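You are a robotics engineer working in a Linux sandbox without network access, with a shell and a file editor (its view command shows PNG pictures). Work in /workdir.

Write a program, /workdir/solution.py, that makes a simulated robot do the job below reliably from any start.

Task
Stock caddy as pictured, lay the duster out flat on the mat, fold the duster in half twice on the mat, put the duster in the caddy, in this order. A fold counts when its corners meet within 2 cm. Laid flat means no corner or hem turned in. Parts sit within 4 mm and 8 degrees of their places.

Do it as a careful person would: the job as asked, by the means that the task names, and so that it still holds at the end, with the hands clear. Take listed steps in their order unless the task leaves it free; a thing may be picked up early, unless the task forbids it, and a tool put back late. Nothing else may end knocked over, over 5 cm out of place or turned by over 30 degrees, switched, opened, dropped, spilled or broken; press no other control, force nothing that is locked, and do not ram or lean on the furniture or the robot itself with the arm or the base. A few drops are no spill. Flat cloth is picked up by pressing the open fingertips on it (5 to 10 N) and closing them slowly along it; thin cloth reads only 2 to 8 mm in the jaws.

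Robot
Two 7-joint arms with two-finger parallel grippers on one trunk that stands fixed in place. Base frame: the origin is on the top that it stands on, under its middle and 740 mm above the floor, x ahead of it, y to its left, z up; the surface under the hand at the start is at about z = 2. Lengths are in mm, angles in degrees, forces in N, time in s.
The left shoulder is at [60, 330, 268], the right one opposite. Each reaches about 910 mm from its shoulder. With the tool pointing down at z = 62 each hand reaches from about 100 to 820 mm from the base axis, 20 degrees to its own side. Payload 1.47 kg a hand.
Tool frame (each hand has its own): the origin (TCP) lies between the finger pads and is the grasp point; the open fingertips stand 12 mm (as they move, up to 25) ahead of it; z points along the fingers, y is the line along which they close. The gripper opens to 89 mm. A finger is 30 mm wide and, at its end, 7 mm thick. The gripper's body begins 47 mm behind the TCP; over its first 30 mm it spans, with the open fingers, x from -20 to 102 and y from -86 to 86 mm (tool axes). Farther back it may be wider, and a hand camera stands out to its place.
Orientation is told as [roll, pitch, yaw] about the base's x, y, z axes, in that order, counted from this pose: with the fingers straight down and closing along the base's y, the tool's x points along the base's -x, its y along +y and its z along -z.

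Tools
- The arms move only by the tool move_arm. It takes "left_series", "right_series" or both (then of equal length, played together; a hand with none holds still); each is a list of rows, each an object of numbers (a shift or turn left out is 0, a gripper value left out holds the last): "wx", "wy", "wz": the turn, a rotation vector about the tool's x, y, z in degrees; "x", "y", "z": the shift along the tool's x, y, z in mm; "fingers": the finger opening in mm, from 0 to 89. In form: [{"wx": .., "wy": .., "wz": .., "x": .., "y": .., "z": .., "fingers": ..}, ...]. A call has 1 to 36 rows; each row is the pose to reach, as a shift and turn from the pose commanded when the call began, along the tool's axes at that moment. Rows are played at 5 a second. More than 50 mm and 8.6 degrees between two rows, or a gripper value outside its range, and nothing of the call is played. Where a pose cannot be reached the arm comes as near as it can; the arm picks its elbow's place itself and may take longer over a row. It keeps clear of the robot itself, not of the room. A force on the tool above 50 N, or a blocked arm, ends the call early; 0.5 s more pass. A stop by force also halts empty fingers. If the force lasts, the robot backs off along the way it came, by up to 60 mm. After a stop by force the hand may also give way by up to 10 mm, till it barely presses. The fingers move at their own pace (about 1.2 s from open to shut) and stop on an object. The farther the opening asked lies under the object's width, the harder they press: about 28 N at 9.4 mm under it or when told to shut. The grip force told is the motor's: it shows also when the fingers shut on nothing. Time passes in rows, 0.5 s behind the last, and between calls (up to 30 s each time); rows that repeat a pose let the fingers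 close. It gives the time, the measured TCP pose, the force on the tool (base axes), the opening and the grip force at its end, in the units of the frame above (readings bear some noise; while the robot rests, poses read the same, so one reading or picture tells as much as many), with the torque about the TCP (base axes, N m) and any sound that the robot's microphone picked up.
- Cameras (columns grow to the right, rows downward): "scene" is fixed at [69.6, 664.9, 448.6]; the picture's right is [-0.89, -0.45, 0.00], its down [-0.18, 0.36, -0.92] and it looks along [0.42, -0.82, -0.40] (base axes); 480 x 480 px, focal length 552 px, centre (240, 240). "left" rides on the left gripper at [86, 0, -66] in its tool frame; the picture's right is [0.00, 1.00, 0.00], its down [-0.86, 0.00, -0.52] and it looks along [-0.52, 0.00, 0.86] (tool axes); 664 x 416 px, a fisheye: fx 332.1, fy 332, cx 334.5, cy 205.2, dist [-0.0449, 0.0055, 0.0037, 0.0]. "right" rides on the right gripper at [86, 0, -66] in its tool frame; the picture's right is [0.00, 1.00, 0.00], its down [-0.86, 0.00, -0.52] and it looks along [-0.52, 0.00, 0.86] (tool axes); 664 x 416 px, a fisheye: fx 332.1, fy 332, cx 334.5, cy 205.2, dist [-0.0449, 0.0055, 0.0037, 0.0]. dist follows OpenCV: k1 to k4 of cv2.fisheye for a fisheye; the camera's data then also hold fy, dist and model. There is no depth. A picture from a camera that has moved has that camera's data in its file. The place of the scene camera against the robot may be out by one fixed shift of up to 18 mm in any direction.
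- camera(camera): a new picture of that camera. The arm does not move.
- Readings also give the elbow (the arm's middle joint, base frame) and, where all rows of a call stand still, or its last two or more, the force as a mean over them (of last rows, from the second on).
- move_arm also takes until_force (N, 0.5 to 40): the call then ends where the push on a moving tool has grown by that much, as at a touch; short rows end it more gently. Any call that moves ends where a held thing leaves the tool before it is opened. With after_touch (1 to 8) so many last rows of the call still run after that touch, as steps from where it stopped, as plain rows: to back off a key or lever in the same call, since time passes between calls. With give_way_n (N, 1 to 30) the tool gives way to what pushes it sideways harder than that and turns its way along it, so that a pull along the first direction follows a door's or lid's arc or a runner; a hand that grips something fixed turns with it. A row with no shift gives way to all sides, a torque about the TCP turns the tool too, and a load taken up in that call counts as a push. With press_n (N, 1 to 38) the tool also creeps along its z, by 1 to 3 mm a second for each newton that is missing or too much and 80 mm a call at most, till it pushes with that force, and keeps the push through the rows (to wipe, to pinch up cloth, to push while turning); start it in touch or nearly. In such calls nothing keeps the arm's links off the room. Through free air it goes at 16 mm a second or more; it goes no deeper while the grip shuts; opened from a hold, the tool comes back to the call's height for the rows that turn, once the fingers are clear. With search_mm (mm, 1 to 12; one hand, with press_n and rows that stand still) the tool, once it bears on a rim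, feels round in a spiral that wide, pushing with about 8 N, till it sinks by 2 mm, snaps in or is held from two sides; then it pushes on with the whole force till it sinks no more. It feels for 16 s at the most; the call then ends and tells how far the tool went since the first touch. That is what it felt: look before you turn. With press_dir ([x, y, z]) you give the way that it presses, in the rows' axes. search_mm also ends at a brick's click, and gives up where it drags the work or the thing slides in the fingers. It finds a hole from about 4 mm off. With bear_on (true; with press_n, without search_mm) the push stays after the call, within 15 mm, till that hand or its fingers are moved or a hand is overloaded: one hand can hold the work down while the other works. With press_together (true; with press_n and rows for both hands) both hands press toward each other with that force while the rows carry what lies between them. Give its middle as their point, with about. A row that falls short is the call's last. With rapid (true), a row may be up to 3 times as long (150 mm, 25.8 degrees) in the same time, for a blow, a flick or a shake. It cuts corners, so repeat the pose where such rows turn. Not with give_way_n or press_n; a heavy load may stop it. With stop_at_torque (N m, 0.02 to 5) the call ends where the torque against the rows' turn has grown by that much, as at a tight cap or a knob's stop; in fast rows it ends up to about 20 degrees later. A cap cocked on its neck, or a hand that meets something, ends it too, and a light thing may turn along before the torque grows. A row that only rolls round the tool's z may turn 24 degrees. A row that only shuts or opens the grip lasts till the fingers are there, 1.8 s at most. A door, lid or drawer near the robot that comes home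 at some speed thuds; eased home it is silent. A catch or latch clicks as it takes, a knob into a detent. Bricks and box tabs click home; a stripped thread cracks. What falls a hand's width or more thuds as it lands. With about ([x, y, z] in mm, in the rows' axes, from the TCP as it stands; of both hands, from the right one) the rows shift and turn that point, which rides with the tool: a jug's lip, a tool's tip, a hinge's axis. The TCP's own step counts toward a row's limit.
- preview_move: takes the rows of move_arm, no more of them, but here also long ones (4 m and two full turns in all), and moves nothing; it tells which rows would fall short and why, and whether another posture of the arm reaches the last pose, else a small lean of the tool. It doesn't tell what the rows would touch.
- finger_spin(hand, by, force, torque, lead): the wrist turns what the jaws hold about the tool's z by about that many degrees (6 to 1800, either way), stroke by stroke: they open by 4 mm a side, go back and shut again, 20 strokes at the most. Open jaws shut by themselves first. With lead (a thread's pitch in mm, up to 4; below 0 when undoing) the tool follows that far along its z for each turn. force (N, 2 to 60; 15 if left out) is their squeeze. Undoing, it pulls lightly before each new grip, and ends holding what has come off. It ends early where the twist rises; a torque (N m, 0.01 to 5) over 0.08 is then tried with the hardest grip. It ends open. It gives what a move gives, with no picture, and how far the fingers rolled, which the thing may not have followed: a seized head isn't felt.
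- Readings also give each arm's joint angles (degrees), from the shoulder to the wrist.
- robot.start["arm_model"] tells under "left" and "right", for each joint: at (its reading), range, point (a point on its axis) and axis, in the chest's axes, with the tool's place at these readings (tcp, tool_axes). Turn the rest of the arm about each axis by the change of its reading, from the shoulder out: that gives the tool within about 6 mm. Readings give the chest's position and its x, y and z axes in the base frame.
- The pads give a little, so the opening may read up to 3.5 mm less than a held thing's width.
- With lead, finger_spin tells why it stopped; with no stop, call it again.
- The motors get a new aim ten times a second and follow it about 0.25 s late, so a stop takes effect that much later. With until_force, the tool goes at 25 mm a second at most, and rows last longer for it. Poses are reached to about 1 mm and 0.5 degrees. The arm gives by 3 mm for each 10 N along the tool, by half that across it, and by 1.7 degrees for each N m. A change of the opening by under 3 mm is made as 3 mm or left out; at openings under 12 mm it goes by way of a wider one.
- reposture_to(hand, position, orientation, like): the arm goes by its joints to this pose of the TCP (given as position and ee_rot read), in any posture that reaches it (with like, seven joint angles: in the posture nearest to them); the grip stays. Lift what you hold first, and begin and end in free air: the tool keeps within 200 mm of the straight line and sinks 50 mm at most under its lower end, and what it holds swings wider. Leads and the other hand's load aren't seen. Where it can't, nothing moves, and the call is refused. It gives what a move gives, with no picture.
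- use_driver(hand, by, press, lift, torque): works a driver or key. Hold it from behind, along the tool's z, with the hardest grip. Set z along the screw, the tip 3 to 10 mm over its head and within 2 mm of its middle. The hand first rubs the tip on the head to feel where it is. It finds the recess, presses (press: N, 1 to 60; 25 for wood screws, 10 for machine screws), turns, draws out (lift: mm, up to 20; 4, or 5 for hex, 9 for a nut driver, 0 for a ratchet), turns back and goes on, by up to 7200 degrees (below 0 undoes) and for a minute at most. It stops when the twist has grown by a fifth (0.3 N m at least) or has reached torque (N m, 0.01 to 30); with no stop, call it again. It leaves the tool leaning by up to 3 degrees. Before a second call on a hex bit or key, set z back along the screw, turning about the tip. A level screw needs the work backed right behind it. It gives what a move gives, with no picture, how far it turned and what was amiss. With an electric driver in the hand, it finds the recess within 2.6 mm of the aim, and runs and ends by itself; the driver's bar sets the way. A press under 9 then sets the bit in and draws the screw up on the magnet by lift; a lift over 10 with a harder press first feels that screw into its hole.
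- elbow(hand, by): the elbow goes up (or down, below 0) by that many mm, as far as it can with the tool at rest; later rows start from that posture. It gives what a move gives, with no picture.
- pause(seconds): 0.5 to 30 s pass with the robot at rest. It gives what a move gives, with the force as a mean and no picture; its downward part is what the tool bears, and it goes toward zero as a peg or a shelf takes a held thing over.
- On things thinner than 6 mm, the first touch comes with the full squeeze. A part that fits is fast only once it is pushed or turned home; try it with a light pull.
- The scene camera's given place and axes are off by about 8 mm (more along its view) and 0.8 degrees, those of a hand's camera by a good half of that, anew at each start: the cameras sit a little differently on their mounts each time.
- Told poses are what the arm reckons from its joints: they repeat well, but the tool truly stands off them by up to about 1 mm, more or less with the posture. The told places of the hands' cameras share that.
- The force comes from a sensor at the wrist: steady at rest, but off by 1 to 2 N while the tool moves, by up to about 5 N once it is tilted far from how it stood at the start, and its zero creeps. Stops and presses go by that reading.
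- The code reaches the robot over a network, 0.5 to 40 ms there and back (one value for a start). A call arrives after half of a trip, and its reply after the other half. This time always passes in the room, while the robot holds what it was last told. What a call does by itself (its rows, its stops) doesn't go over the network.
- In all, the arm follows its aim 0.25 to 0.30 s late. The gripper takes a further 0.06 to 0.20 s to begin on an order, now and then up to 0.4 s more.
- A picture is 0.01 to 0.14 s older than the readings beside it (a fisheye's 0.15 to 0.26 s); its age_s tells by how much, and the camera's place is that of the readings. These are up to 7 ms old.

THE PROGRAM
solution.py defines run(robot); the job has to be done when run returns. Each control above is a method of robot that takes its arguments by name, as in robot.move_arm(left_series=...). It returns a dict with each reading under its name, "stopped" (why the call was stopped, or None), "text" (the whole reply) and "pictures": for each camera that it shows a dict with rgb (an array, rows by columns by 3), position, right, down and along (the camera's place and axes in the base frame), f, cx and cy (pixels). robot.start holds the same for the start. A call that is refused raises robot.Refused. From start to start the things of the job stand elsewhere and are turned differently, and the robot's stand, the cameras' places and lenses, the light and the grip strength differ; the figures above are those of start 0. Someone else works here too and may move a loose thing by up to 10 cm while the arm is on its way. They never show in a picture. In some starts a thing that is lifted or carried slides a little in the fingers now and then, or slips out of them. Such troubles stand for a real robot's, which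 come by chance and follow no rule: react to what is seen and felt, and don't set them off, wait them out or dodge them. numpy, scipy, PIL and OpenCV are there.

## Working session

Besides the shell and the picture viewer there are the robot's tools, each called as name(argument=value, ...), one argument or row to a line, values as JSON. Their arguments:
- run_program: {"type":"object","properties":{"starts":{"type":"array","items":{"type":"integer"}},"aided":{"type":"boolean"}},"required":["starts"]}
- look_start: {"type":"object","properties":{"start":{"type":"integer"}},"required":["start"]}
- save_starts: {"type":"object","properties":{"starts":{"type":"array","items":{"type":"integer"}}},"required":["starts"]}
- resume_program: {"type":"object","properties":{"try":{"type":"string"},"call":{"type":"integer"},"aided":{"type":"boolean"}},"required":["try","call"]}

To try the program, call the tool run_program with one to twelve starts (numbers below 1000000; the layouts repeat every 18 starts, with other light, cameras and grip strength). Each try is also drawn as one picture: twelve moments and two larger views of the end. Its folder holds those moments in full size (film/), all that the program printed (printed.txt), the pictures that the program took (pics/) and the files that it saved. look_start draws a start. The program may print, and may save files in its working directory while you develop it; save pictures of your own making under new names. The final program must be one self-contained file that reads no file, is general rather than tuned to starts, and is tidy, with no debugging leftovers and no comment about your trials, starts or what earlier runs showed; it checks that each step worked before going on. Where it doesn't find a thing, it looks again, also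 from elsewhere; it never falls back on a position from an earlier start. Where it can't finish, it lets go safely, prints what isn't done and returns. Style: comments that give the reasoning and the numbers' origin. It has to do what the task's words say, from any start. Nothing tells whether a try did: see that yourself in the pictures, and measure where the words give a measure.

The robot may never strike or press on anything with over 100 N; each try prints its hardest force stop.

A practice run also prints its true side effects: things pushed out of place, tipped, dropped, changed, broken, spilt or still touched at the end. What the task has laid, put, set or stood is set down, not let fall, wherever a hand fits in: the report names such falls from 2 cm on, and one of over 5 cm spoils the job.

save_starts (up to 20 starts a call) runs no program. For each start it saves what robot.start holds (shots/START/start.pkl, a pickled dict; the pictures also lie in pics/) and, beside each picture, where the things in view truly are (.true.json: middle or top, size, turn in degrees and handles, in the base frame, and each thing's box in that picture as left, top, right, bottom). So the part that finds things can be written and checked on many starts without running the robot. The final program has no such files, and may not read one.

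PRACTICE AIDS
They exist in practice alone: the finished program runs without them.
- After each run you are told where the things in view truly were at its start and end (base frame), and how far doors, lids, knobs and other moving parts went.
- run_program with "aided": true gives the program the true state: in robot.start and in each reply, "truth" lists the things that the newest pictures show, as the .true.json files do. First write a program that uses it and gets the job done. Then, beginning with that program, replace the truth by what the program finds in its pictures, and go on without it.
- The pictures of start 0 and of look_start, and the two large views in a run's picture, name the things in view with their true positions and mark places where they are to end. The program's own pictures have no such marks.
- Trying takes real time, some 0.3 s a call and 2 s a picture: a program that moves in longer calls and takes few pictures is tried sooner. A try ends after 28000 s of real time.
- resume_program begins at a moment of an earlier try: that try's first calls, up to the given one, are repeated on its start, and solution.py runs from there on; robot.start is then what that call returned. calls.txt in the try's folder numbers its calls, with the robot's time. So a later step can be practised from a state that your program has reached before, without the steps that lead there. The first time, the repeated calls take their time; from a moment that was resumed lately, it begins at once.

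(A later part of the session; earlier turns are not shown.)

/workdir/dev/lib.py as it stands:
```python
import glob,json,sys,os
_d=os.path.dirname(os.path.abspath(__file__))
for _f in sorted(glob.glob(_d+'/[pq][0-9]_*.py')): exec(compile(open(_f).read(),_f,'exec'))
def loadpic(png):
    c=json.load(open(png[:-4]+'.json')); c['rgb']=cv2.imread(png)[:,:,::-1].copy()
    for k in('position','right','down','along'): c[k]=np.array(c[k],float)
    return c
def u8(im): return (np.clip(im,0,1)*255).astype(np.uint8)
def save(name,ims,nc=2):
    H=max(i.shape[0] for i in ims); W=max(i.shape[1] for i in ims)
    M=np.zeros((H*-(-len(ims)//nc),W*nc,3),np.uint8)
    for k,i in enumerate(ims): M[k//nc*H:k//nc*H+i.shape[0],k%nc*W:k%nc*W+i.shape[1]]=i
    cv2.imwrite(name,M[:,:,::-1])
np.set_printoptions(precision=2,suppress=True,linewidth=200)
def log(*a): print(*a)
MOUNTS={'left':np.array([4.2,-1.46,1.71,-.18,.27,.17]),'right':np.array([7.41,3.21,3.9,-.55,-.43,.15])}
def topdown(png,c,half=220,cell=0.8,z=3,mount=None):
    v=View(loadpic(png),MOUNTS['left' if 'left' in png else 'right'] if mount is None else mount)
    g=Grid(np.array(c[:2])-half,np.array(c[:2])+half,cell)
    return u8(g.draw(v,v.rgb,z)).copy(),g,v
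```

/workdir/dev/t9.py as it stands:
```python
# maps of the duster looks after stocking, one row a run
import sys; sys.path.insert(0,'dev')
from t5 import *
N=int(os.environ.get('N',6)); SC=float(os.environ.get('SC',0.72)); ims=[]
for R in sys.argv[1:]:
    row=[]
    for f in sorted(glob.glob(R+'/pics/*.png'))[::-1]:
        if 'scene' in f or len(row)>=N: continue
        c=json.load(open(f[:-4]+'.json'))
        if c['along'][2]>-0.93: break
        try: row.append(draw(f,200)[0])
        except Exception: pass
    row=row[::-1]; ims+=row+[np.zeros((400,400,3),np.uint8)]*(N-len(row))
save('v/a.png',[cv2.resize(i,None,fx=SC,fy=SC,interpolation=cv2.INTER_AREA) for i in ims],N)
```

```bash
cd /workdir && for r in runs/03[3-9]_* runs/04[0-4]_*; do echo "== $r"; cut -c1-200 $r/log.txt | sed 's/^\[ *[0-9]*\] //' | grep -v "level\|squared" | head -14; done 2>/dev/null | cut -c1-190 | head -150
```

```text
== runs/033_start0
 t=402.5 left [336.8, 11.1, 29.2] [0.2, -0.1, 90.1] F [-0.4, -0.3, 4.3] open 6.3 4.9 q [36, 13, 12, 138, -5, 28, -36] 
 t=402.5 right [341.4, -221.8, 28.3] [0.5, 0.0, 90.1] F [0.0, -0.3, 1.3] open 2.3 25.3 q [11, -4, 10, 162, 2, 22, 108] 
 t=404.3 left [336.4, 12.3, 38.0] [0.3, -0.2, 90.2] F [0.5, 0.3, -0.1] open 2.1 26.2 q [36, 11, 12, 138, -4, 30, -37] 
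 t=404.3 right [341.6, -221.7, 38.0] [0.4, -0.1, 90.1] F [0.1, 0.2, 0.4] open 2.3 25.9 q [11, -7, 10, 162, 3, 24, 108] 
== runs/034_start0
top t=406 own [[336, -248, 30], [344, 17, 23], [332, 46, 36], [336, -228, 27]] open 0.08 top 163.0 
top t=408 own [[304, -268, 31], [317, -4, 24], [306, 25, 36], [304, -248, 28]] open 0.1 top 163.0 
 t=408.4 left [300.3, -8.3, 174.9] [0.1, 0.0, 90.2] F [0.4, 0.6, -0.4] open 2.1 25.6 q [37, -6, 17, 133, 2, 53, -37] 
 t=408.4 right [300.1, -241.7, 175.6] [0.0, 0.4, 90.1] F [0.1, 0.1, 0.5] open 2.3 26.5 q [12, -42, 7, 160, 5, 61, 105] 
down t=412 own [[348, -266, 7], [350, -4, 2], [357, 29, 2], [342, -246, 2]] open 0.5 top 21.0 
opened t=414 own [[348, -266, 7], [350, -4, 2], [356, 28, 2], [342, -246, 2]] open 0.51 top 17.0 
up t=415 own [[348, -266, 7], [350, -4, 2], [356, 28, 2], [342, -246, 2]] open 0.52 top 15.0 
LOOK area 0.51 t=422 own [[348, -266, 7], [350, -4, 2], [356, 28, 2], [342, -246, 2]] open 0.52 top 15.0 
[(array([ 350., -263.]), 96, 1.2), (array([ 478., -254.]), 88, 0.5), (array([477.,  16.]), 91, 0.5), (array([363.,  24.]), 122, 3.6)]
== runs/035_start0
top A-B [ -1. -20.   3.] D-C [ 12. -29. -12.] mid y -113.25
tilt 15 A-B [ -2. -20.  -5.] D-C [ 32. -30. -23.] mid y -87.0
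tilt -15 A-B [ 12. -24.   9.] D-C [ 15. -32.  -4.] mid y -141.0
tilt 25 A-B [ -3. -24.  -7.] D-C [ 64. -27. -22.] mid y -76.25
tilt -25 A-B [ 47. -31.  10.] D-C [ 17. -31.   3.] mid y -151.5
tilt -8 A-B [ 12. -21.   6.] D-C [ 17. -31.  -8.] mid y -128.0
down A-B [  6. -21.   4.] D-C [ -9. -33.   0.] mid y -124.5
up t=422 own [[348, -269, 7], [349, -7, 2], [357, 26, 2], [343, -248, 3]] open 0.52 top 16.0 
LOOK area 0.51 t=430 own [[348, -269, 7], [349, -7, 2], [357, 26, 2], [343, -248, 3]] open 0.52 top 16.0 
[(array([ 350., -267.]), 96, 1.0), (array([ 478., -257.]), 89, 0.4), (array([478.,  14.]), 86, 0.9), (array([364.,  22.]), 126, 4.0)]
== runs/036_start0
before t 375.1 D [457.  17.  17.] |DC| 258 |DA| 260 [434.4, -9.0, 31.1] [-0.1, 0.4, -0.3]
swept t 376.5 D [472.  28.  15.] |DC| 272 |DA| 270 [463.0, 16.7, 31.4] [0.3, -0.2, 0.0]
ironed 5 0.5 t 378.6 D [476.  30.   5.] |DC| 276 |DA| 272 [463.4, 16.2, 27.6] [-0.7, 1.6, 5.6]
up t 379.5 D [468.  26.  17.] |DC| 268 |DA| 268 [462.9, 16.5, 56.4] [0.3, -0.3, -0.3]
later t 382.0 D [468.  26.  17.] |DC| 268 |DA| 268 [462.5, 16.1, 56.7] [0.8, 0.2, -0.2]
before t 383.5 D [468.  26.  17.] |DC| 268 |DA| 268 [434.4, 0.2, 29.1] [-0.3, -0.3, 0.9]
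swept t 384.9 D [475.  31.   7.] |DC| 275 |DA| 273 [462.6, 26.1, 29.8] [0.3, -0.3, 0.0]
ironed 5 12 t 398.5 D [477.  31.   3.] |DC| 277 |DA| 273 [463.6, 25.4, 27.6] [-0.8, 0.7, 5.1]
up t 399.4 D [469.  26.  17.] |DC| 269 |DA| 268 [462.3, 25.7, 57.5] [0.8, 0.0, -0.2]
later t 401.9 D [469.  26.  17.] |DC| 269 |DA| 268 [462.3, 25.7, 57.3] [0.9, 0.2, -0.2]
before t 403.6 D [468.  26.  17.] |DC| 268 |DA| 268 [434.3, 0.4, 29.0] [0.2, 0.0, -0.2]
swept t 404.9 D [476.  31.   6.] |DC| 276 |DA| 273 [463.0, 25.9, 29.2] [0.5, -0.1, -0.4]
ironed 25 3 t 409.6 D [479.  29.   3.] |DC| 278 |DA| 271 [465.5, 24.0, 27.5] [-7.0, 5.4, 25.9]
== runs/037_start0
hanging -265 t=270 own [[327, 188, 385], [308, 167, 152], [323, 136, 59], [287, 95, 215]] open 0.12 top 387.0 
LOOK area 0.48 t=280 own [[327, -178, 35], [253, -21, 2], [351, 67, 1], [332, -107, 2]] open 0.49 top 38.0 
[(array([ 300., -213.]), 96, 1.5), (array([ 353., -236.]), 61, 6.9), (array([438., -40.]), 135, 4.1), (array([350.,  64.]), 85, 0.6), (array([252., -23.]), 99, 1.1)]
hanging -180 t=291 own [[306, 166, 385], [330, 211, 128], [346, 163, 58], [380, 136, 206]] open 0.1 top 388.0 
LOOK area 0.32 t=300 own [[306, -200, 34], [354, 32, 21], [361, 43, 3], [344, -54, 8]] open 0.33 top 40.0 
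[(array([ 322., -194.]), 90, 0.3), (array([ 373., -199.]), 109, 2.7), (array([432.,  -1.]), 122, 2.8), (array([390.,  65.]), 93, 2.1), (array([370.,  67.]), 89, 3.8), (array([304.,  25.]), 9
== runs/038_start0
pinched 4.9s t=439.0 right [406.4, -119.1, 28.7] [-0.2, 0.0, -179.9] F [-0.5, -0.8, 7.9] open 10.5 28.1 q [27, 10, 4, 142, -1, 26, 32] 
eased t=440.5 right [405.2, -119.4, 30.1] [-0.1, -0.2, -179.9] F [-0.2, 0.1, 0.8] open 10.1 27.6 q [27, 10, 4, 142, -1, 27, 32] 
 t=440 own [[349, -250, 7], [354, -18, 2], [357, 12, 3], [344, -230, 3]] open 0.45 top 26.0 
top t 443 [[373, -238, 5], [397, -43, 2], [364, -117, 17], [357, -130, 33]] AB 113 DC 82 AD 196 BC 22 AC 122 BD 101 top 163.0
down t 447 [[398, -200, 5], [409, -53, 2], [331, -87, 11], [333, -104, 4]] AB 116 DC 86 AD 147 BC 18 AC 132 BD 92 top 51.0
opened t 449 [[398, -199, 5], [409, -53, 2], [330, -86, 7], [331, -103, 4]] AB 117 DC 86 AD 146 BC 17 AC 132 BD 93 top 50.0
up t 450 [[398, -199, 4], [409, -53, 2], [330, -85, 7], [331, -103, 4]] AB 117 DC 85 AD 146 BC 18 AC 133 BD 93 top 50.0
LOOK area 0.25 t=454 own [[398, -199, 4], [409, -53, 2], [330, -85, 7], [331, -103, 4]] open 0.24 top 50.0 
[(array([ 315., -228.]), 86, 1.2), (array([ 444., -153.]), 135, 4.6), (array([432., -37.]), 81, 3.4), (array([334., -82.]), 122, 3.9)]
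== runs/039_start0
pinched 6.5s t=442.0 right [401.4, -118.9, 28.4] [-0.1, 0.2, 180.0] F [-0.1, -1.1, 8.0] open 10.1 27.9 q [27, 10, 4, 143, -1, 26, 33] 
eased t=443.5 right [399.6, -118.9, 29.7] [0.0, 0.0, 180.0] F [-0.2, -0.2, 0.1] open 10.1 27.3 q [27, 9, 4, 143, -1, 26, 33] 
 t=444 own [[348, -236, 7], [354, -33, 2], [357, -4, 7], [348, -216, 4]] open 0.4 top 36.0 
z60 t 445 [[348, -236, 7], [354, -33, 2], [348, -12, 12], [346, -212, 4]] AB 24 DC 24 AD 203 BC 200 AC 224 BD 179 top 66.0 open 88.4 10.1
z110 t 447 [[350, -235, 8], [354, -34, 2], [332, -75, 4], [336, -155, 6]] AB 81 DC 47 AD 201 BC 80 AC 161 BD 122 top 113.0 open 88.4 10.1
z185 t 450 [[393, -210, 3], [418, -60, 2], [356, -114, 44], [345, -136, 67]] AB 109 DC 92 AD 152 BC 34 AC 111 BD 124 top 189.0 open 88.4 10.1
down t 455 [[422, -179, 2], [424, -44, 2], [357, -100, 2], [347, -152, 5]] AB 80 DC 87 AD 135 BC 53 AC 102 BD 133 top 55.0 open 88.4 10.1
opened t 457 [[422, -179, 2], [424, -44, 2], [357, -98, 2], [347, -151, 4]] AB 80 DC 86 AD 135 BC 54 AC 104 BD 132 top 55.0 open 88.4 25.2
up t 458 [[422, -179, 2], [424, -44, 2], [356, -98, 2], [348, -151, 5]] AB 79 DC 87 AD 135 BC 54 AC 104 BD 131 top 55.0 open 88.4 25.2
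LOOK area 0.26 t=474 own [[422, -179, 2], [424, -44, 2], [356, -98, 2], [348, -151, 5]] open 0.24 top 55.0 
[(array([ 352., -249.]), 87, 0.6), (array([437., -19.]), 63, 3.8), (array([368., -73.]), 108, 3.8)]
== runs/040_start0
pinched 9.3s t=445.3 right [401.2, -118.9, 28.5] [-0.2, 0.1, 179.8] F [-0.3, -0.6, 7.8] open 10.1 27.1 q [28, 10, 3, 143, -1, 26, 32] 
eased t=446.9 right [399.9, -119.7, 29.1] [-0.1, -0.1, 179.8] F [0.4, 0.1, 0.9] open 9.7 26.7 q [27, 9, 3, 143, -1, 26, 32] 
 t=447 own [[349, -236, 8], [354, -31, 2], [356, -1, 3], [344, -217, 2]] open 0.41 top 36.0 
wait t 449 [[349, -236, 8], [354, -31, 2], [356, -1, 3], [344, -217, 2]] AB 21 DC 30 AD 205 BC 216 AC 235 BD 186 top 36.0 open 88.4 9.7 26.4 [0.4 0.  0.7]
16 t 451 [[348, -240, 7], [353, -30, 2], [356, 2, 4], [344, -220, 3]] AB 21 DC 32 AD 210 BC 222 AC 242 BD 190 top 35.0 open 88.4 16.0 0.1 [-0.1 -0.1  0.8]
regrip t 452 [[348, -239, 7], [353, -30, 2], [355, -1, 6], [345, -218, 3]] AB 22 DC 29 AD 209 BC 217 AC 238 BD 188 top 36.0 open 88.4 10.1 26.5 [-0.1 -0.2  0.2]
24 t 455 [[348, -243, 7], [353, -30, 2], [355, 2, 3], [344, -224, 3]] AB 20 DC 32 AD 213 BC 226 AC 245 BD 194 top 35.0 open 88.4 23.5 0.1 [ 0.1 -0.1  0.1]
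regrip higher t 457 [[348, -242, 7], [353, -30, 2], [355, 2, 4], [345, -222, 4]] AB 20 DC 32 AD 212 BC 224 AC 244 BD 192 top 37.0 open 88.4 10.1 27.9 [-0.1 -0.6 -0.1]
regrip nearer edge t 466 [[339, -232, 7], [353, -30, 2], [345, -7, 11], [337, -214, 3]] AB 19 DC 26 AD 203 BC 207 AC 225 BD 185 top 44.0 open 88.4 4.0 9.4 [-0.2 -0.6  1.2]
regrip leant t 471 [[344, -225, 7], [353, -30, 2], [345, -9, 9], [344, -204, 3]] AB 21 DC 24 AD 195 BC 195 AC 216 BD 174 top 36.0 open 88.4 7.1 22.0 [-0.3 -0.1  0.2]
lift t 474 [[338, -205, 5], [353, -52, 2], [343, -31, 11], [339, -185, 3]] AB 20 DC 25 AD 154 BC 154 AC 174 BD 134 top 84.0 open 88.4 6.7 22.0 [-0.1 -0.5  0. ]
13 t 476 [[338, -207, 7], [353, -52, 2], [343, -31, 12], [339, -186, 3]] AB 21 DC 25 AD 156 BC 155 AC 176 BD 135 top 81.0 open 88.4 13.2 0.1 [-0.2 -0.3  0. ]
regrip air t 477 [[338, -207, 7], [353, -52, 2], [341, -30, 11], [339, -186, 3]] AB 21 DC 27 AD 156 BC 156 AC 177 BD 135 top 83.0 open 88.4 8.4 25.4 [-0.1 -0.3  0.2]
== runs/041_start0
pinched 7.1s t=443.2 right [384.0, -119.0, 28.6] [-0.2, 0.1, -179.7] F [0.2, -0.7, 8.2] open 10.5 27.9 q [28, 8, 4, 146, -1, 25, 33] 
eased t=444.8 right [382.7, -119.9, 29.7] [-0.1, -0.2, -179.7] F [-0.3, -0.2, 0.1] open 10.5 27.4 q [27, 7, 4, 146, -1, 25, 33] 
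 t=445 own [[339, -244, 7], [350, -16, 2], [340, 3, 11], [337, -223, 3]] open 0.45 top 28.0 
regrip leant t 449 [[340, -247, 7], [348, -20, 2], [337, -2, 11], [337, -227, 3]] AB 21 DC 23 AD 227 BC 225 AC 245 BD 207 top 25.0 0.45 open 88.4 9.2
regrip leant t 454 [[337, -243, 7], [346, -16, 2], [337, 4, 13], [335, -222, 3]] AB 21 DC 25 AD 227 BC 226 AC 247 BD 206 top 25.0 0.45 open 88.4 9.2
regrip leant t 458 [[337, -247, 7], [346, -20, 2], [335, -3, 11], [335, -228, 3]] AB 20 DC 22 AD 227 BC 225 AC 244 BD 208 top 23.0 0.46 open 88.4 10.5
lift t 461 [[337, -247, 7], [346, -20, 2], [322, -29, 10], [330, -203, 2]] AB 45 DC 27 AD 227 BC 174 AC 219 BD 184 top 80.0 0.43 open 88.4 9.7
top t 464 [[338, -248, 5], [346, -20, 2], [332, -117, 40], [332, -138, 55]] AB 121 DC 105 AD 228 BC 26 AC 136 BD 130 top 175.0 0.27 open 88.4 9.7
down t 481 [[364, -246, 8], [346, -19, 2], [292, -85, 2], [316, -95, 3]] AB 159 DC 85 AD 228 BC 26 AC 176 BD 82 top 55.0 0.28 open 88.4 9.7
opened t 483 [[364, -245, 8], [346, -19, 2], [292, -84, 2], [316, -94, 2]] AB 159 DC 85 AD 227 BC 26 AC 176 BD 81 top 56.0 0.28 open 88.4 24.8
up t 484 [[364, -245, 8], [346, -19, 2], [292, -84, 2], [316, -94, 2]] AB 159 DC 85 AD 227 BC 26 AC 176 BD 81 top 56.0 0.28 open 88.4 24.8
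LOOK area 0.29 t=488 own [[364, -245, 8], [346, -19, 2], [292, -84, 2], [316, -94, 2]] open 0.28 top 56.0 
[(array([ 304., -220.]), 86, 0.9), (array([ 365., -248.]), 71, 3.3), (array([ 440., -138.]), 99, 2.0), (array([351.,  11.]), 63, 4.5), (array([292., -91.]), 112, 4.0)]
== runs/042_start0
pinched 9.6s t=446.5 right [391.1, -107.9, 28.2] [0.0, 0.1, -179.9] F [-1.5, -1.4, 9.3] open 3.6 6.7 q [28, 9, 5, 144, -2, 26, 35] 
eased t=448.0 right [389.7, -108.4, 29.3] [0.1, -0.1, -180.0] F [0.1, -0.4, 0.5] open 3.6 7.1 q [28, 9, 5, 144, -1, 26, 35] 
 t=448 own [[344, -249, 7], [350, -21, 2], [345, 2, 10], [342, -227, 4]] open 0.43 top 32.0 
lift t 451 [[336, -219, 6], [346, -51, 2], [337, -32, 9], [335, -197, 4]] AB 22 DC 22 AD 168 BC 165 AC 187 BD 146 top 88.0 0.34 open 88.4 3.6
top t 466 [[335, -120, 19], [354, -112, 63], [333, -99, 63], [336, -126, 44]] AB 26 DC 25 AD 49 BC 33 AC 49 BD 30 top 180.0 0.09 open 88.4 3.6
down t 470 [[299, -72, 2], [315, -107, 6], [297, -102, 21], [300, -104, 2]] AB 32 DC 24 AD 39 BC 19 AC 36 BD 16 top 37.0 0.24 open 88.4 3.6
opened t 472 [[299, -72, 2], [315, -107, 6], [297, -100, 21], [300, -104, 3]] AB 32 DC 24 AD 39 BC 19 AC 34 BD 16 top 32.0 0.25 open 88.4 24.8
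up t 474 [[299, -72, 2], [315, -107, 6], [297, -100, 21], [300, -104, 3]] AB 32 DC 24 AD 39 BC 19 AC 34 BD 16 top 27.0 0.26 open 88.4 24.8
LOOK area 0.27 t=478 own [[299, -72, 2], [315, -107, 6], [297, -100, 21], [300, -104, 3]] open 0.26 top 27.0 
[(array([ 436., -214.]), 94, 0.6), (array([417., -89.]), 108, 2.1), (array([302., -75.]), 108, 2.9), (array([ 292., -214.]), 128, 4.9)]
== runs/043_start0
start t 471 [[299, -72, 2], [315, -107, 6], [297, -101, 21], [300, -104, 2]] AB 32 DC 24 AD 39 BC 19 AC 35 BD 16 top 37.0 0.24 open 88.4 3.6
bent t 486 [[301, -75, 2], [316, -111, 6], [300, -105, 19], [302, -105, 3]] AB 30 DC 21 AD 39 BC 16 AC 34 BD 16 top 36.0 0.23 open 88.4 4.0
opened t 488 [[300, -73, 2], [316, -108, 6], [297, -100, 19], [301, -103, 3]] AB 30 DC 24 AD 39 BC 17 AC 32 BD 16 top 31.0 0.25 open 88.4 30.0
up t 490 [[300, -72, 2], [316, -107, 6], [297, -99, 20], [302, -102, 3]] AB 30 DC 25 AD 39 BC 18 AC 33 BD 15 top 29.0 0.26 open 88.4 30.0
down t 492 [[300, -72, 2], [316, -107, 6], [297, -99, 20], [302, -102, 3]] AB 30 DC 25 AD 39 BC 18 AC 33 BD 15 top 29.0 0.26 open 88.4 44.7
shut t 497 [[301, -72, 2], [316, -107, 6], [298, -102, 18], [302, -102, 3]] AB 30 DC 22 AD 38 BC 16 AC 34 BD 15 top 28.0 0.25 open 88.4 3.1
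lift t 500 [[301, -87, 2], [318, -125, 11], [299, -112, 13], [304, -117, 3]] AB 30 DC 23 AD 43 BC 12 AC 27 BD 18 top 120.0 0.15 open 88.4 3.1
over t 517 [[202, -365, 46], [224, -369, 88], [206, -356, 85], [214, -375, 62]] AB 22 DC 22 AD 48 BC 31 AC 40 BD 28 top 205.0 0.09 open 88.4 3.1
down t 520 [[203, -405, 5], [225, -446, 8], [203, -436, 16], [214, -436, 5]] AB 33 DC 25 AD 47 BC 16 AC 33 BD 15 top 31.0 0.25 open 88.4 3.1
opened t 523 [[203, -405, 5], [225, -446, 8], [202, -435, 15], [214, -436, 5]] AB 33 DC 26 AD 47 BC 16 AC 32 BD 15 top 28.0 0.27 open 88.4 25.2
up t 524 [[203, -405, 5], [225, -446, 8], [202, -435, 15], [214, -436, 5]] AB 33 DC 26 AD 47 BC 16 AC 32 BD 15 top 29.0 0.27 open 88.4 25.2
LOOK area 0.28 t=528 own [[203, -405, 5], [225, -446, 8], [202, -435, 15], [214, -436, 5]] open 0.27 top 29.0 
[(array([ 196., -552.]), 103, 2.3), (array([ 341., -551.]), 94, 0.6), (array([ 316., -404.]), 127, 4.3), (array([ 203., -406.]), 100, 2.1)]
== runs/044_start1
calib [   2.07   -1.18   -2.9    -0.52    0.01    0.46  347.19 -250.74    0.08  414.65 -574.63    0.15    0.7 ] 790 0.16665132299599839
calib [   2.8     1.49    2.88   -0.65   -0.42    0.01  346.94 -247.73    0.05  411.54 -574.63    0.15    0.09] 307 0.09599755743559538
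t 32.2 {'left': array([ 2.8 ,  1.49,  2.88, -0.65, -0.42,  0.01]), 'right': array([ 2.07, -1.18, -2.9 , -0.52,  0.01,  0.46])} Frame(x=347.1851631722378, y=-250.73616466130838, angle=0.08471
screen spray [-0.  -0.3] 0.64
swab tube [-1.  -0.8] 0.85
air blower [ 0.1 -0. ] 0.71
keyboard brush [-0.8 -2.2] 0.84
putty pot [0.6 0.2] 0.75
plan screen spray right -230 room 16 False
plan screen spray right -230 room 15 True
shut t=51.4 right [513.0, 118.4, 76.1] [-0.2, 0.0, 129.9] F [0.4, 0.2, 0.4] open 31.9 27.4 q [27, 44, 23, 82, -19, 57, 105] 
caddy [0.37 0.44 0.06] 99 0.13
touch [0.3 0.2 1. ] t=63.3 right [415.0, -484.0, 80.6] [0.1, 0.0, 90.0] F [-0.9, 0.3, 0.8] open 31.9 28.0 q [-16, 0, -6, 145, 0, 35, 66] stopped in row 11 (right hand): the force on the tool
seated screen spray [0.2 0.3 0. ] 0.77 [415.0, -485.0, 62.0]
== runs/044_start9
calib [  -0.22    4.04    2.47   -0.48    0.31    0.49  247.78 -200.52   -0.03  314.24 -524.37    0.04    0.64] 778 0.16152172633783168
calib [   1.45    1.16    6.29   -0.54   -0.02    0.44  247.97 -197.52    0.1  1018.73 -524.37    0.04    0.15] 289 0.0888626310506111
t 16.4 {'left': array([ 1.45,  1.16,  6.29, -0.54, -0.02,  0.44]), 'right': array([-0.22,  4.04,  2.47, -0.48,  0.31,  0.49])} Frame(x=247.78167309526106, y=-200.5167610798274, angle=-0.0287
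screen spray [0.9 1.9] 0.68
swab tube [-0.3 -0.9] 0.84
air blower [0.3 0.3] 0.68
keyboard brush [2.2 0.3] 0.75
putty pot [0.1 0.8] 0.78
plan screen spray right -240 room 32 False
  see air blower 0.44 [-147.   198.1] LYING
plan screen spray right -240 room 31 True
shut t=34.7 right [289.0, 103.9, 75.7] [-0.1, 0.2, 120.1] F [0.2, -0.2, 0.2] open 31.7 27.7 q [16, 24, 47, 122, -26, 44, 140] 
```

```bash
cd /workdir && grep -B4 -A30 FLAT runs/054_start6/log.txt | cut -c1-230; N=5 SC=0.8 python3 dev/t9.py runs/054_start6 runs/054_start0; cat dev/t5.py dev/t10.py
```

```text
[2577] DRAW [{'r': [343, -140]}, {'r': [370, -362]}]
[2621] slid None [array([0. , 1. , 3.8])] t 773 [[224,-98,2],[217,-373,2],[491,-379,6],[491,-103,2]] AB 267 DC 274 AD 275 BC 276 AC 388 BD 385 top 10 0.98 open 88.5 0.0
[2638] LOOK 0.97 t 782 [[224,-98,2],[217,-373,2],[490,-380,6],[491,-103,2]] AB 267 DC 273 AD 275 BC 277 AC 388 BD 385 top 10 0.98 open 88.5 0.0
[2638]     True [267. 271. 260. 269.] [ 4. 10.  8.  8.] 7.6 [ 356. -240.   -2.] [272. 276.] [0.3, 0.4, 0.7, 1.0]
[2638] FLAT 782.3
[2638] FOLD1 [{'l': ([358, -122, 27], 268), 'r': ([353, -356, 27], 268)}, {'l': ([462, -122, 34], 269), 'r': ([461, -356, 34], 269)}]
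[2663] squared from [ 26. -27. -34. 160. -21.  45. -78.] in 1.4 t=796.0 right [353.7, -356.3, 109.6] [0.0, 0.1, -91.5] F [0.1, -0.5, 0.4] open 46.0 0.2 q [-4, -23, -1, 161, 0, 42, -93] 
[2707]   level l0.6 r0.2 l0.0 r0.4
[2752] pinched [7.6, 2.3] t 814 [[251,-92,2],[233,-369,2],[475,-380,6],[472,-102,2]] AB 221 DC 242 AD 278 BC 278 AC 365 BD 358 top 17 0.84 open 7.2 2.3
[2776] hanging t 818 [[290,-88,68],[280,-360,32],[296,-371,25],[291,-97,42]] AB 28 DC 21 AD 275 BC 275 AC 286 BD 263 top 165 0.12 open 3.0 2.3
[2830] LOOK 0.46 t 834 [[364,-88,3],[329,-362,4],[329,-371,2],[352,-93,2]] AB 13 DC 9 AD 276 BC 279 AC 285 BD 270 top 25 0.49 open 88.9 22.4
[2830]     False [130. 266. 116. 267.] [ 2. 24. 17.  5.] 12.6 [ 407. -232.   -4.] [133. 280.] [0.6, 0.7, 1.5, 2.0]
[2830] FOLDED1 833.5 [133.01 280.  ]
[2830] FOLD2 [{'r': ([385, -230, 28], -184)}, {'r': ([324, -309, 40], -180)}]
[2846] squared from [-15. -16.  33. 152.  13.  42.  11.] in 1.5 t=844.2 right [384.8, -229.9, 109.9] [-0.1, -0.1, 175.8] F [0.1, -0.4, 0.6] open 48.3 0.1 q [16, -13, 1, 152, 0, 40, 20] 
[2869]   level r-0.6 r0.1
[2942] pinched [6.1] t 865 [[355,-105,4],[331,-336,4],[328,-350,2],[346,-106,2]] AB 9 DC 14 AD 232 BC 245 AC 246 BD 230 top 26 0.42 open 88.9 3.4
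[2980] hanging t 870 [[277,-146,64],[260,-167,91],[270,-165,61],[277,-147,59]] AB 5 DC 32 AD 38 BC 19 AC 20 BD 41 top 205 0.09 open 88.9 3.4
[3050] LOOK 0.25 t 886 [[276,-209,6],[254,-246,5],[263,-213,3],[274,-207,4]] AB 3 DC 34 AD 43 BC 13 AC 14 BD 44 top 27 0.26 open 88.9 29.6
[3050]     False [129. 132. 125. 137.] [ 5. 12. 19. 15.] 13.2 [ 333. -273.   10.] [140. 146.] [0.4, 0.6, 1.9, 2.5]
[3050] FOLDED2 886.3 [140.12 145.88]
[3064] relocate [ 1.41  0.14 -0.36]
[3065] STOW [{'r': ([324, -309, 37], -180, array([-0.,  0.]))}, {'r': ([266, -480, 215], -180, array([-0.,  0.]))}, {'r': ([265, -643, 42], -180, array([-0.,  0.]))}]
[3159] regripped t 924 [[277,-216,6],[254,-246,5],[263,-213,4],[274,-207,4]] AB 10 DC 34 AD 38 BC 13 AC 14 BD 44 top 25 0.25 open 88.9 1.9
[3214] hanging t 934 [[217,-480,93],[227,-480,33],[333,-603,5],[325,-480,11]] AB 136 DC 165 AD 61 BC 123 AC 191 BD 100 top 198 0.18 open 88.9 1.9
[3257] LOOK 0.24 t 945 [[215,-551,6],[226,-526,5],[333,-602,5],[327,-484,5]] AB 131 DC 131 AD 27 BC 118 AC 129 BD 109 top 77 0.25 open 88.9 88.9
[3257]     False [ 77. 157. 130. 136.] [86. 33. 50.  6.] 63.9 [ 295. -566.    3.] [154. 176.] [0.8, 1.8, 1.8, 2.1, 3.6, 4.1]
[3257] STOWED 944.9 [153.72 175.94] [4.89 8.54]
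import sys; sys.path.insert(0,'dev')
from lib import *
import pickle
def mounts_of(png):
    st=png.split('/')[1].split('start')[1]
    fs=[png.split('/pics')[0]+'/state.pkl']+sorted(glob.glob(f'runs/*_start{st}/state.pkl'))[::-1]
    fs=[f for f in fs if os.path.exists(f)]
    return pickle.load(open(fs[0],'rb'))[0] if fs else MOUNTS
def draw(png,half=230,z=3):
    v=View(loadpic(png),mounts_of(png)['left' if 'left' in png else 'right'])
    m=find_duster(v); s=Sheet(v,m,z)
    g=Grid(m-half,m+half,1.0)
    im=u8(g.draw(v,v.rgb,z)).copy()
    rel=None
    P=lambda p:tuple(int(x) for x in g.cells(p)[::-1])
    for c in s.corners:
        cv2.circle(im,P(c.point),4,(255,0,0),1); cv2.putText(im,'%.1f/%d'%(c.flaw,c.blunt),P(c.point+[0,6]),0,.45,(0,0,0),1)
    cv2.putText(im,png[5:].replace('/pics','').replace('_start','s')[:-4]+' %.2f %s (%d,%d)'%(s.share,'FLAT' if s.is_flat() else s.whole,*m),(3,14),0,.45,(0,0,0),1)
    return im,rel,s,P
if __name__=='__main__':
    ims=[draw(f if f.endswith('png') else 'runs/'+f+'.png',200)[0] for f in sys.argv[1:]]
    save('v/a.png',ims,min(4,len(ims)))
# feasibility of all cloth plans for each place of the mat
import sys; sys.path.insert(0,'dev')
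from t5 import *
import time
class R:
    def __init__(s,st): s.start=pickle.load(open(f'shots/{st}/start.pkl','rb'))
class Fake(Sheet):
    def __init__(s,c,ang=0,size=(274,274)):
        s.box=Frame(*c,ang); s.size=np.array(size,float); s.middle=np.array(c,float)
        s.quad=s.box.world(np.array([(1,-1),(1,1),(-1,1),(-1,-1)])*s.size/2); s.outline=Sheet.evenly(np.vstack([np.linspace(s.quad[k],s.quad[(k+1)%4],200) for k in range(4)]))
        s.grid=Grid(s.middle-300,s.middle+300,1.); s.mask=(np.abs(s.box.local(s.grid.points))<s.size/2).all(-1); s.depth=ndimage.distance_transform_edt(s.mask)
def D(st): return {h[0]:(*p.position.astype(int).tolist(),int(p.yaw),int(np.linalg.norm(p.lean))) for h,p in st.items()}
if __name__=='__main__':
  for mat in ((347,-150),(347,-250),(297,-200),(297,-250),(247,-200)):
    b=Bench(R(0)); b.leaflet=(-240,212); b.mat=Frame(*mat,0); b.caddy=Frame(mat[0]+67,mat[1]-325,0); f=Folder(b); print('MAT',mat)
    for way in (1,-1):
        for span in (230,):
            out=[]
            for tw in twist_choices():
                t=time.time(); pl=f.best(f.lay_plans(Pair(None,90.,span,0 if span>200 else 16,tw),way))
                out.append(pl and (*pl.args[0].middle.astype(int).tolist(),pl.args[0].splay,*pl.args[1:],'%.1fs'%(time.time()-t)))
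            print(' lay',way,span,*out)
            if span==230:
                c=np.array(out[2][:2])-(way*95,0); s=Fake(c); print('   stretch',[(pl:=f.best(f.stretch_plans(s,w),0.)) and pl.args[1:] for w in (1,-1)])
                for k in range(4):
                    t=time.time(); st=f.best(f.draw_plans(s),0.)
                    print('   draw %.1fs'%(time.time()-t),c.round(),st and (D(st[0]),D(st[1])))
                    if not st: break
                    c=c+middle_of(st[1])-middle_of(st[0]); s=Fake(c)
                    if f.on_mat(s): break
    s=Fake(f.place()); print(' stretch',[bool(f.best(f.stretch_plans(s,w),0.)) for w in (1,-1)])
    st=f.best(f.first_fold_plans(s),46.)(); print(' fold1',D(st[0]),D(st[2]),D(st[-1]),'%.0f'%f.leeway(st,46.))
    p=middle_of(st[-1])-(80,0); st=f.best(f.second_fold_plans(p,0),46.)(); print(' fold2',D(st[0]),D(st[2]),D(st[-1]),'%.0f'%f.leeway(st,46.))
    pl=f.best(f.stow_plans(st[-1]['right']),25.); print(' stow',pl and (pl.args,D(pl()[3]),D(pl()[-1]),'%.0f'%f.leeway(pl(),25.)))
```

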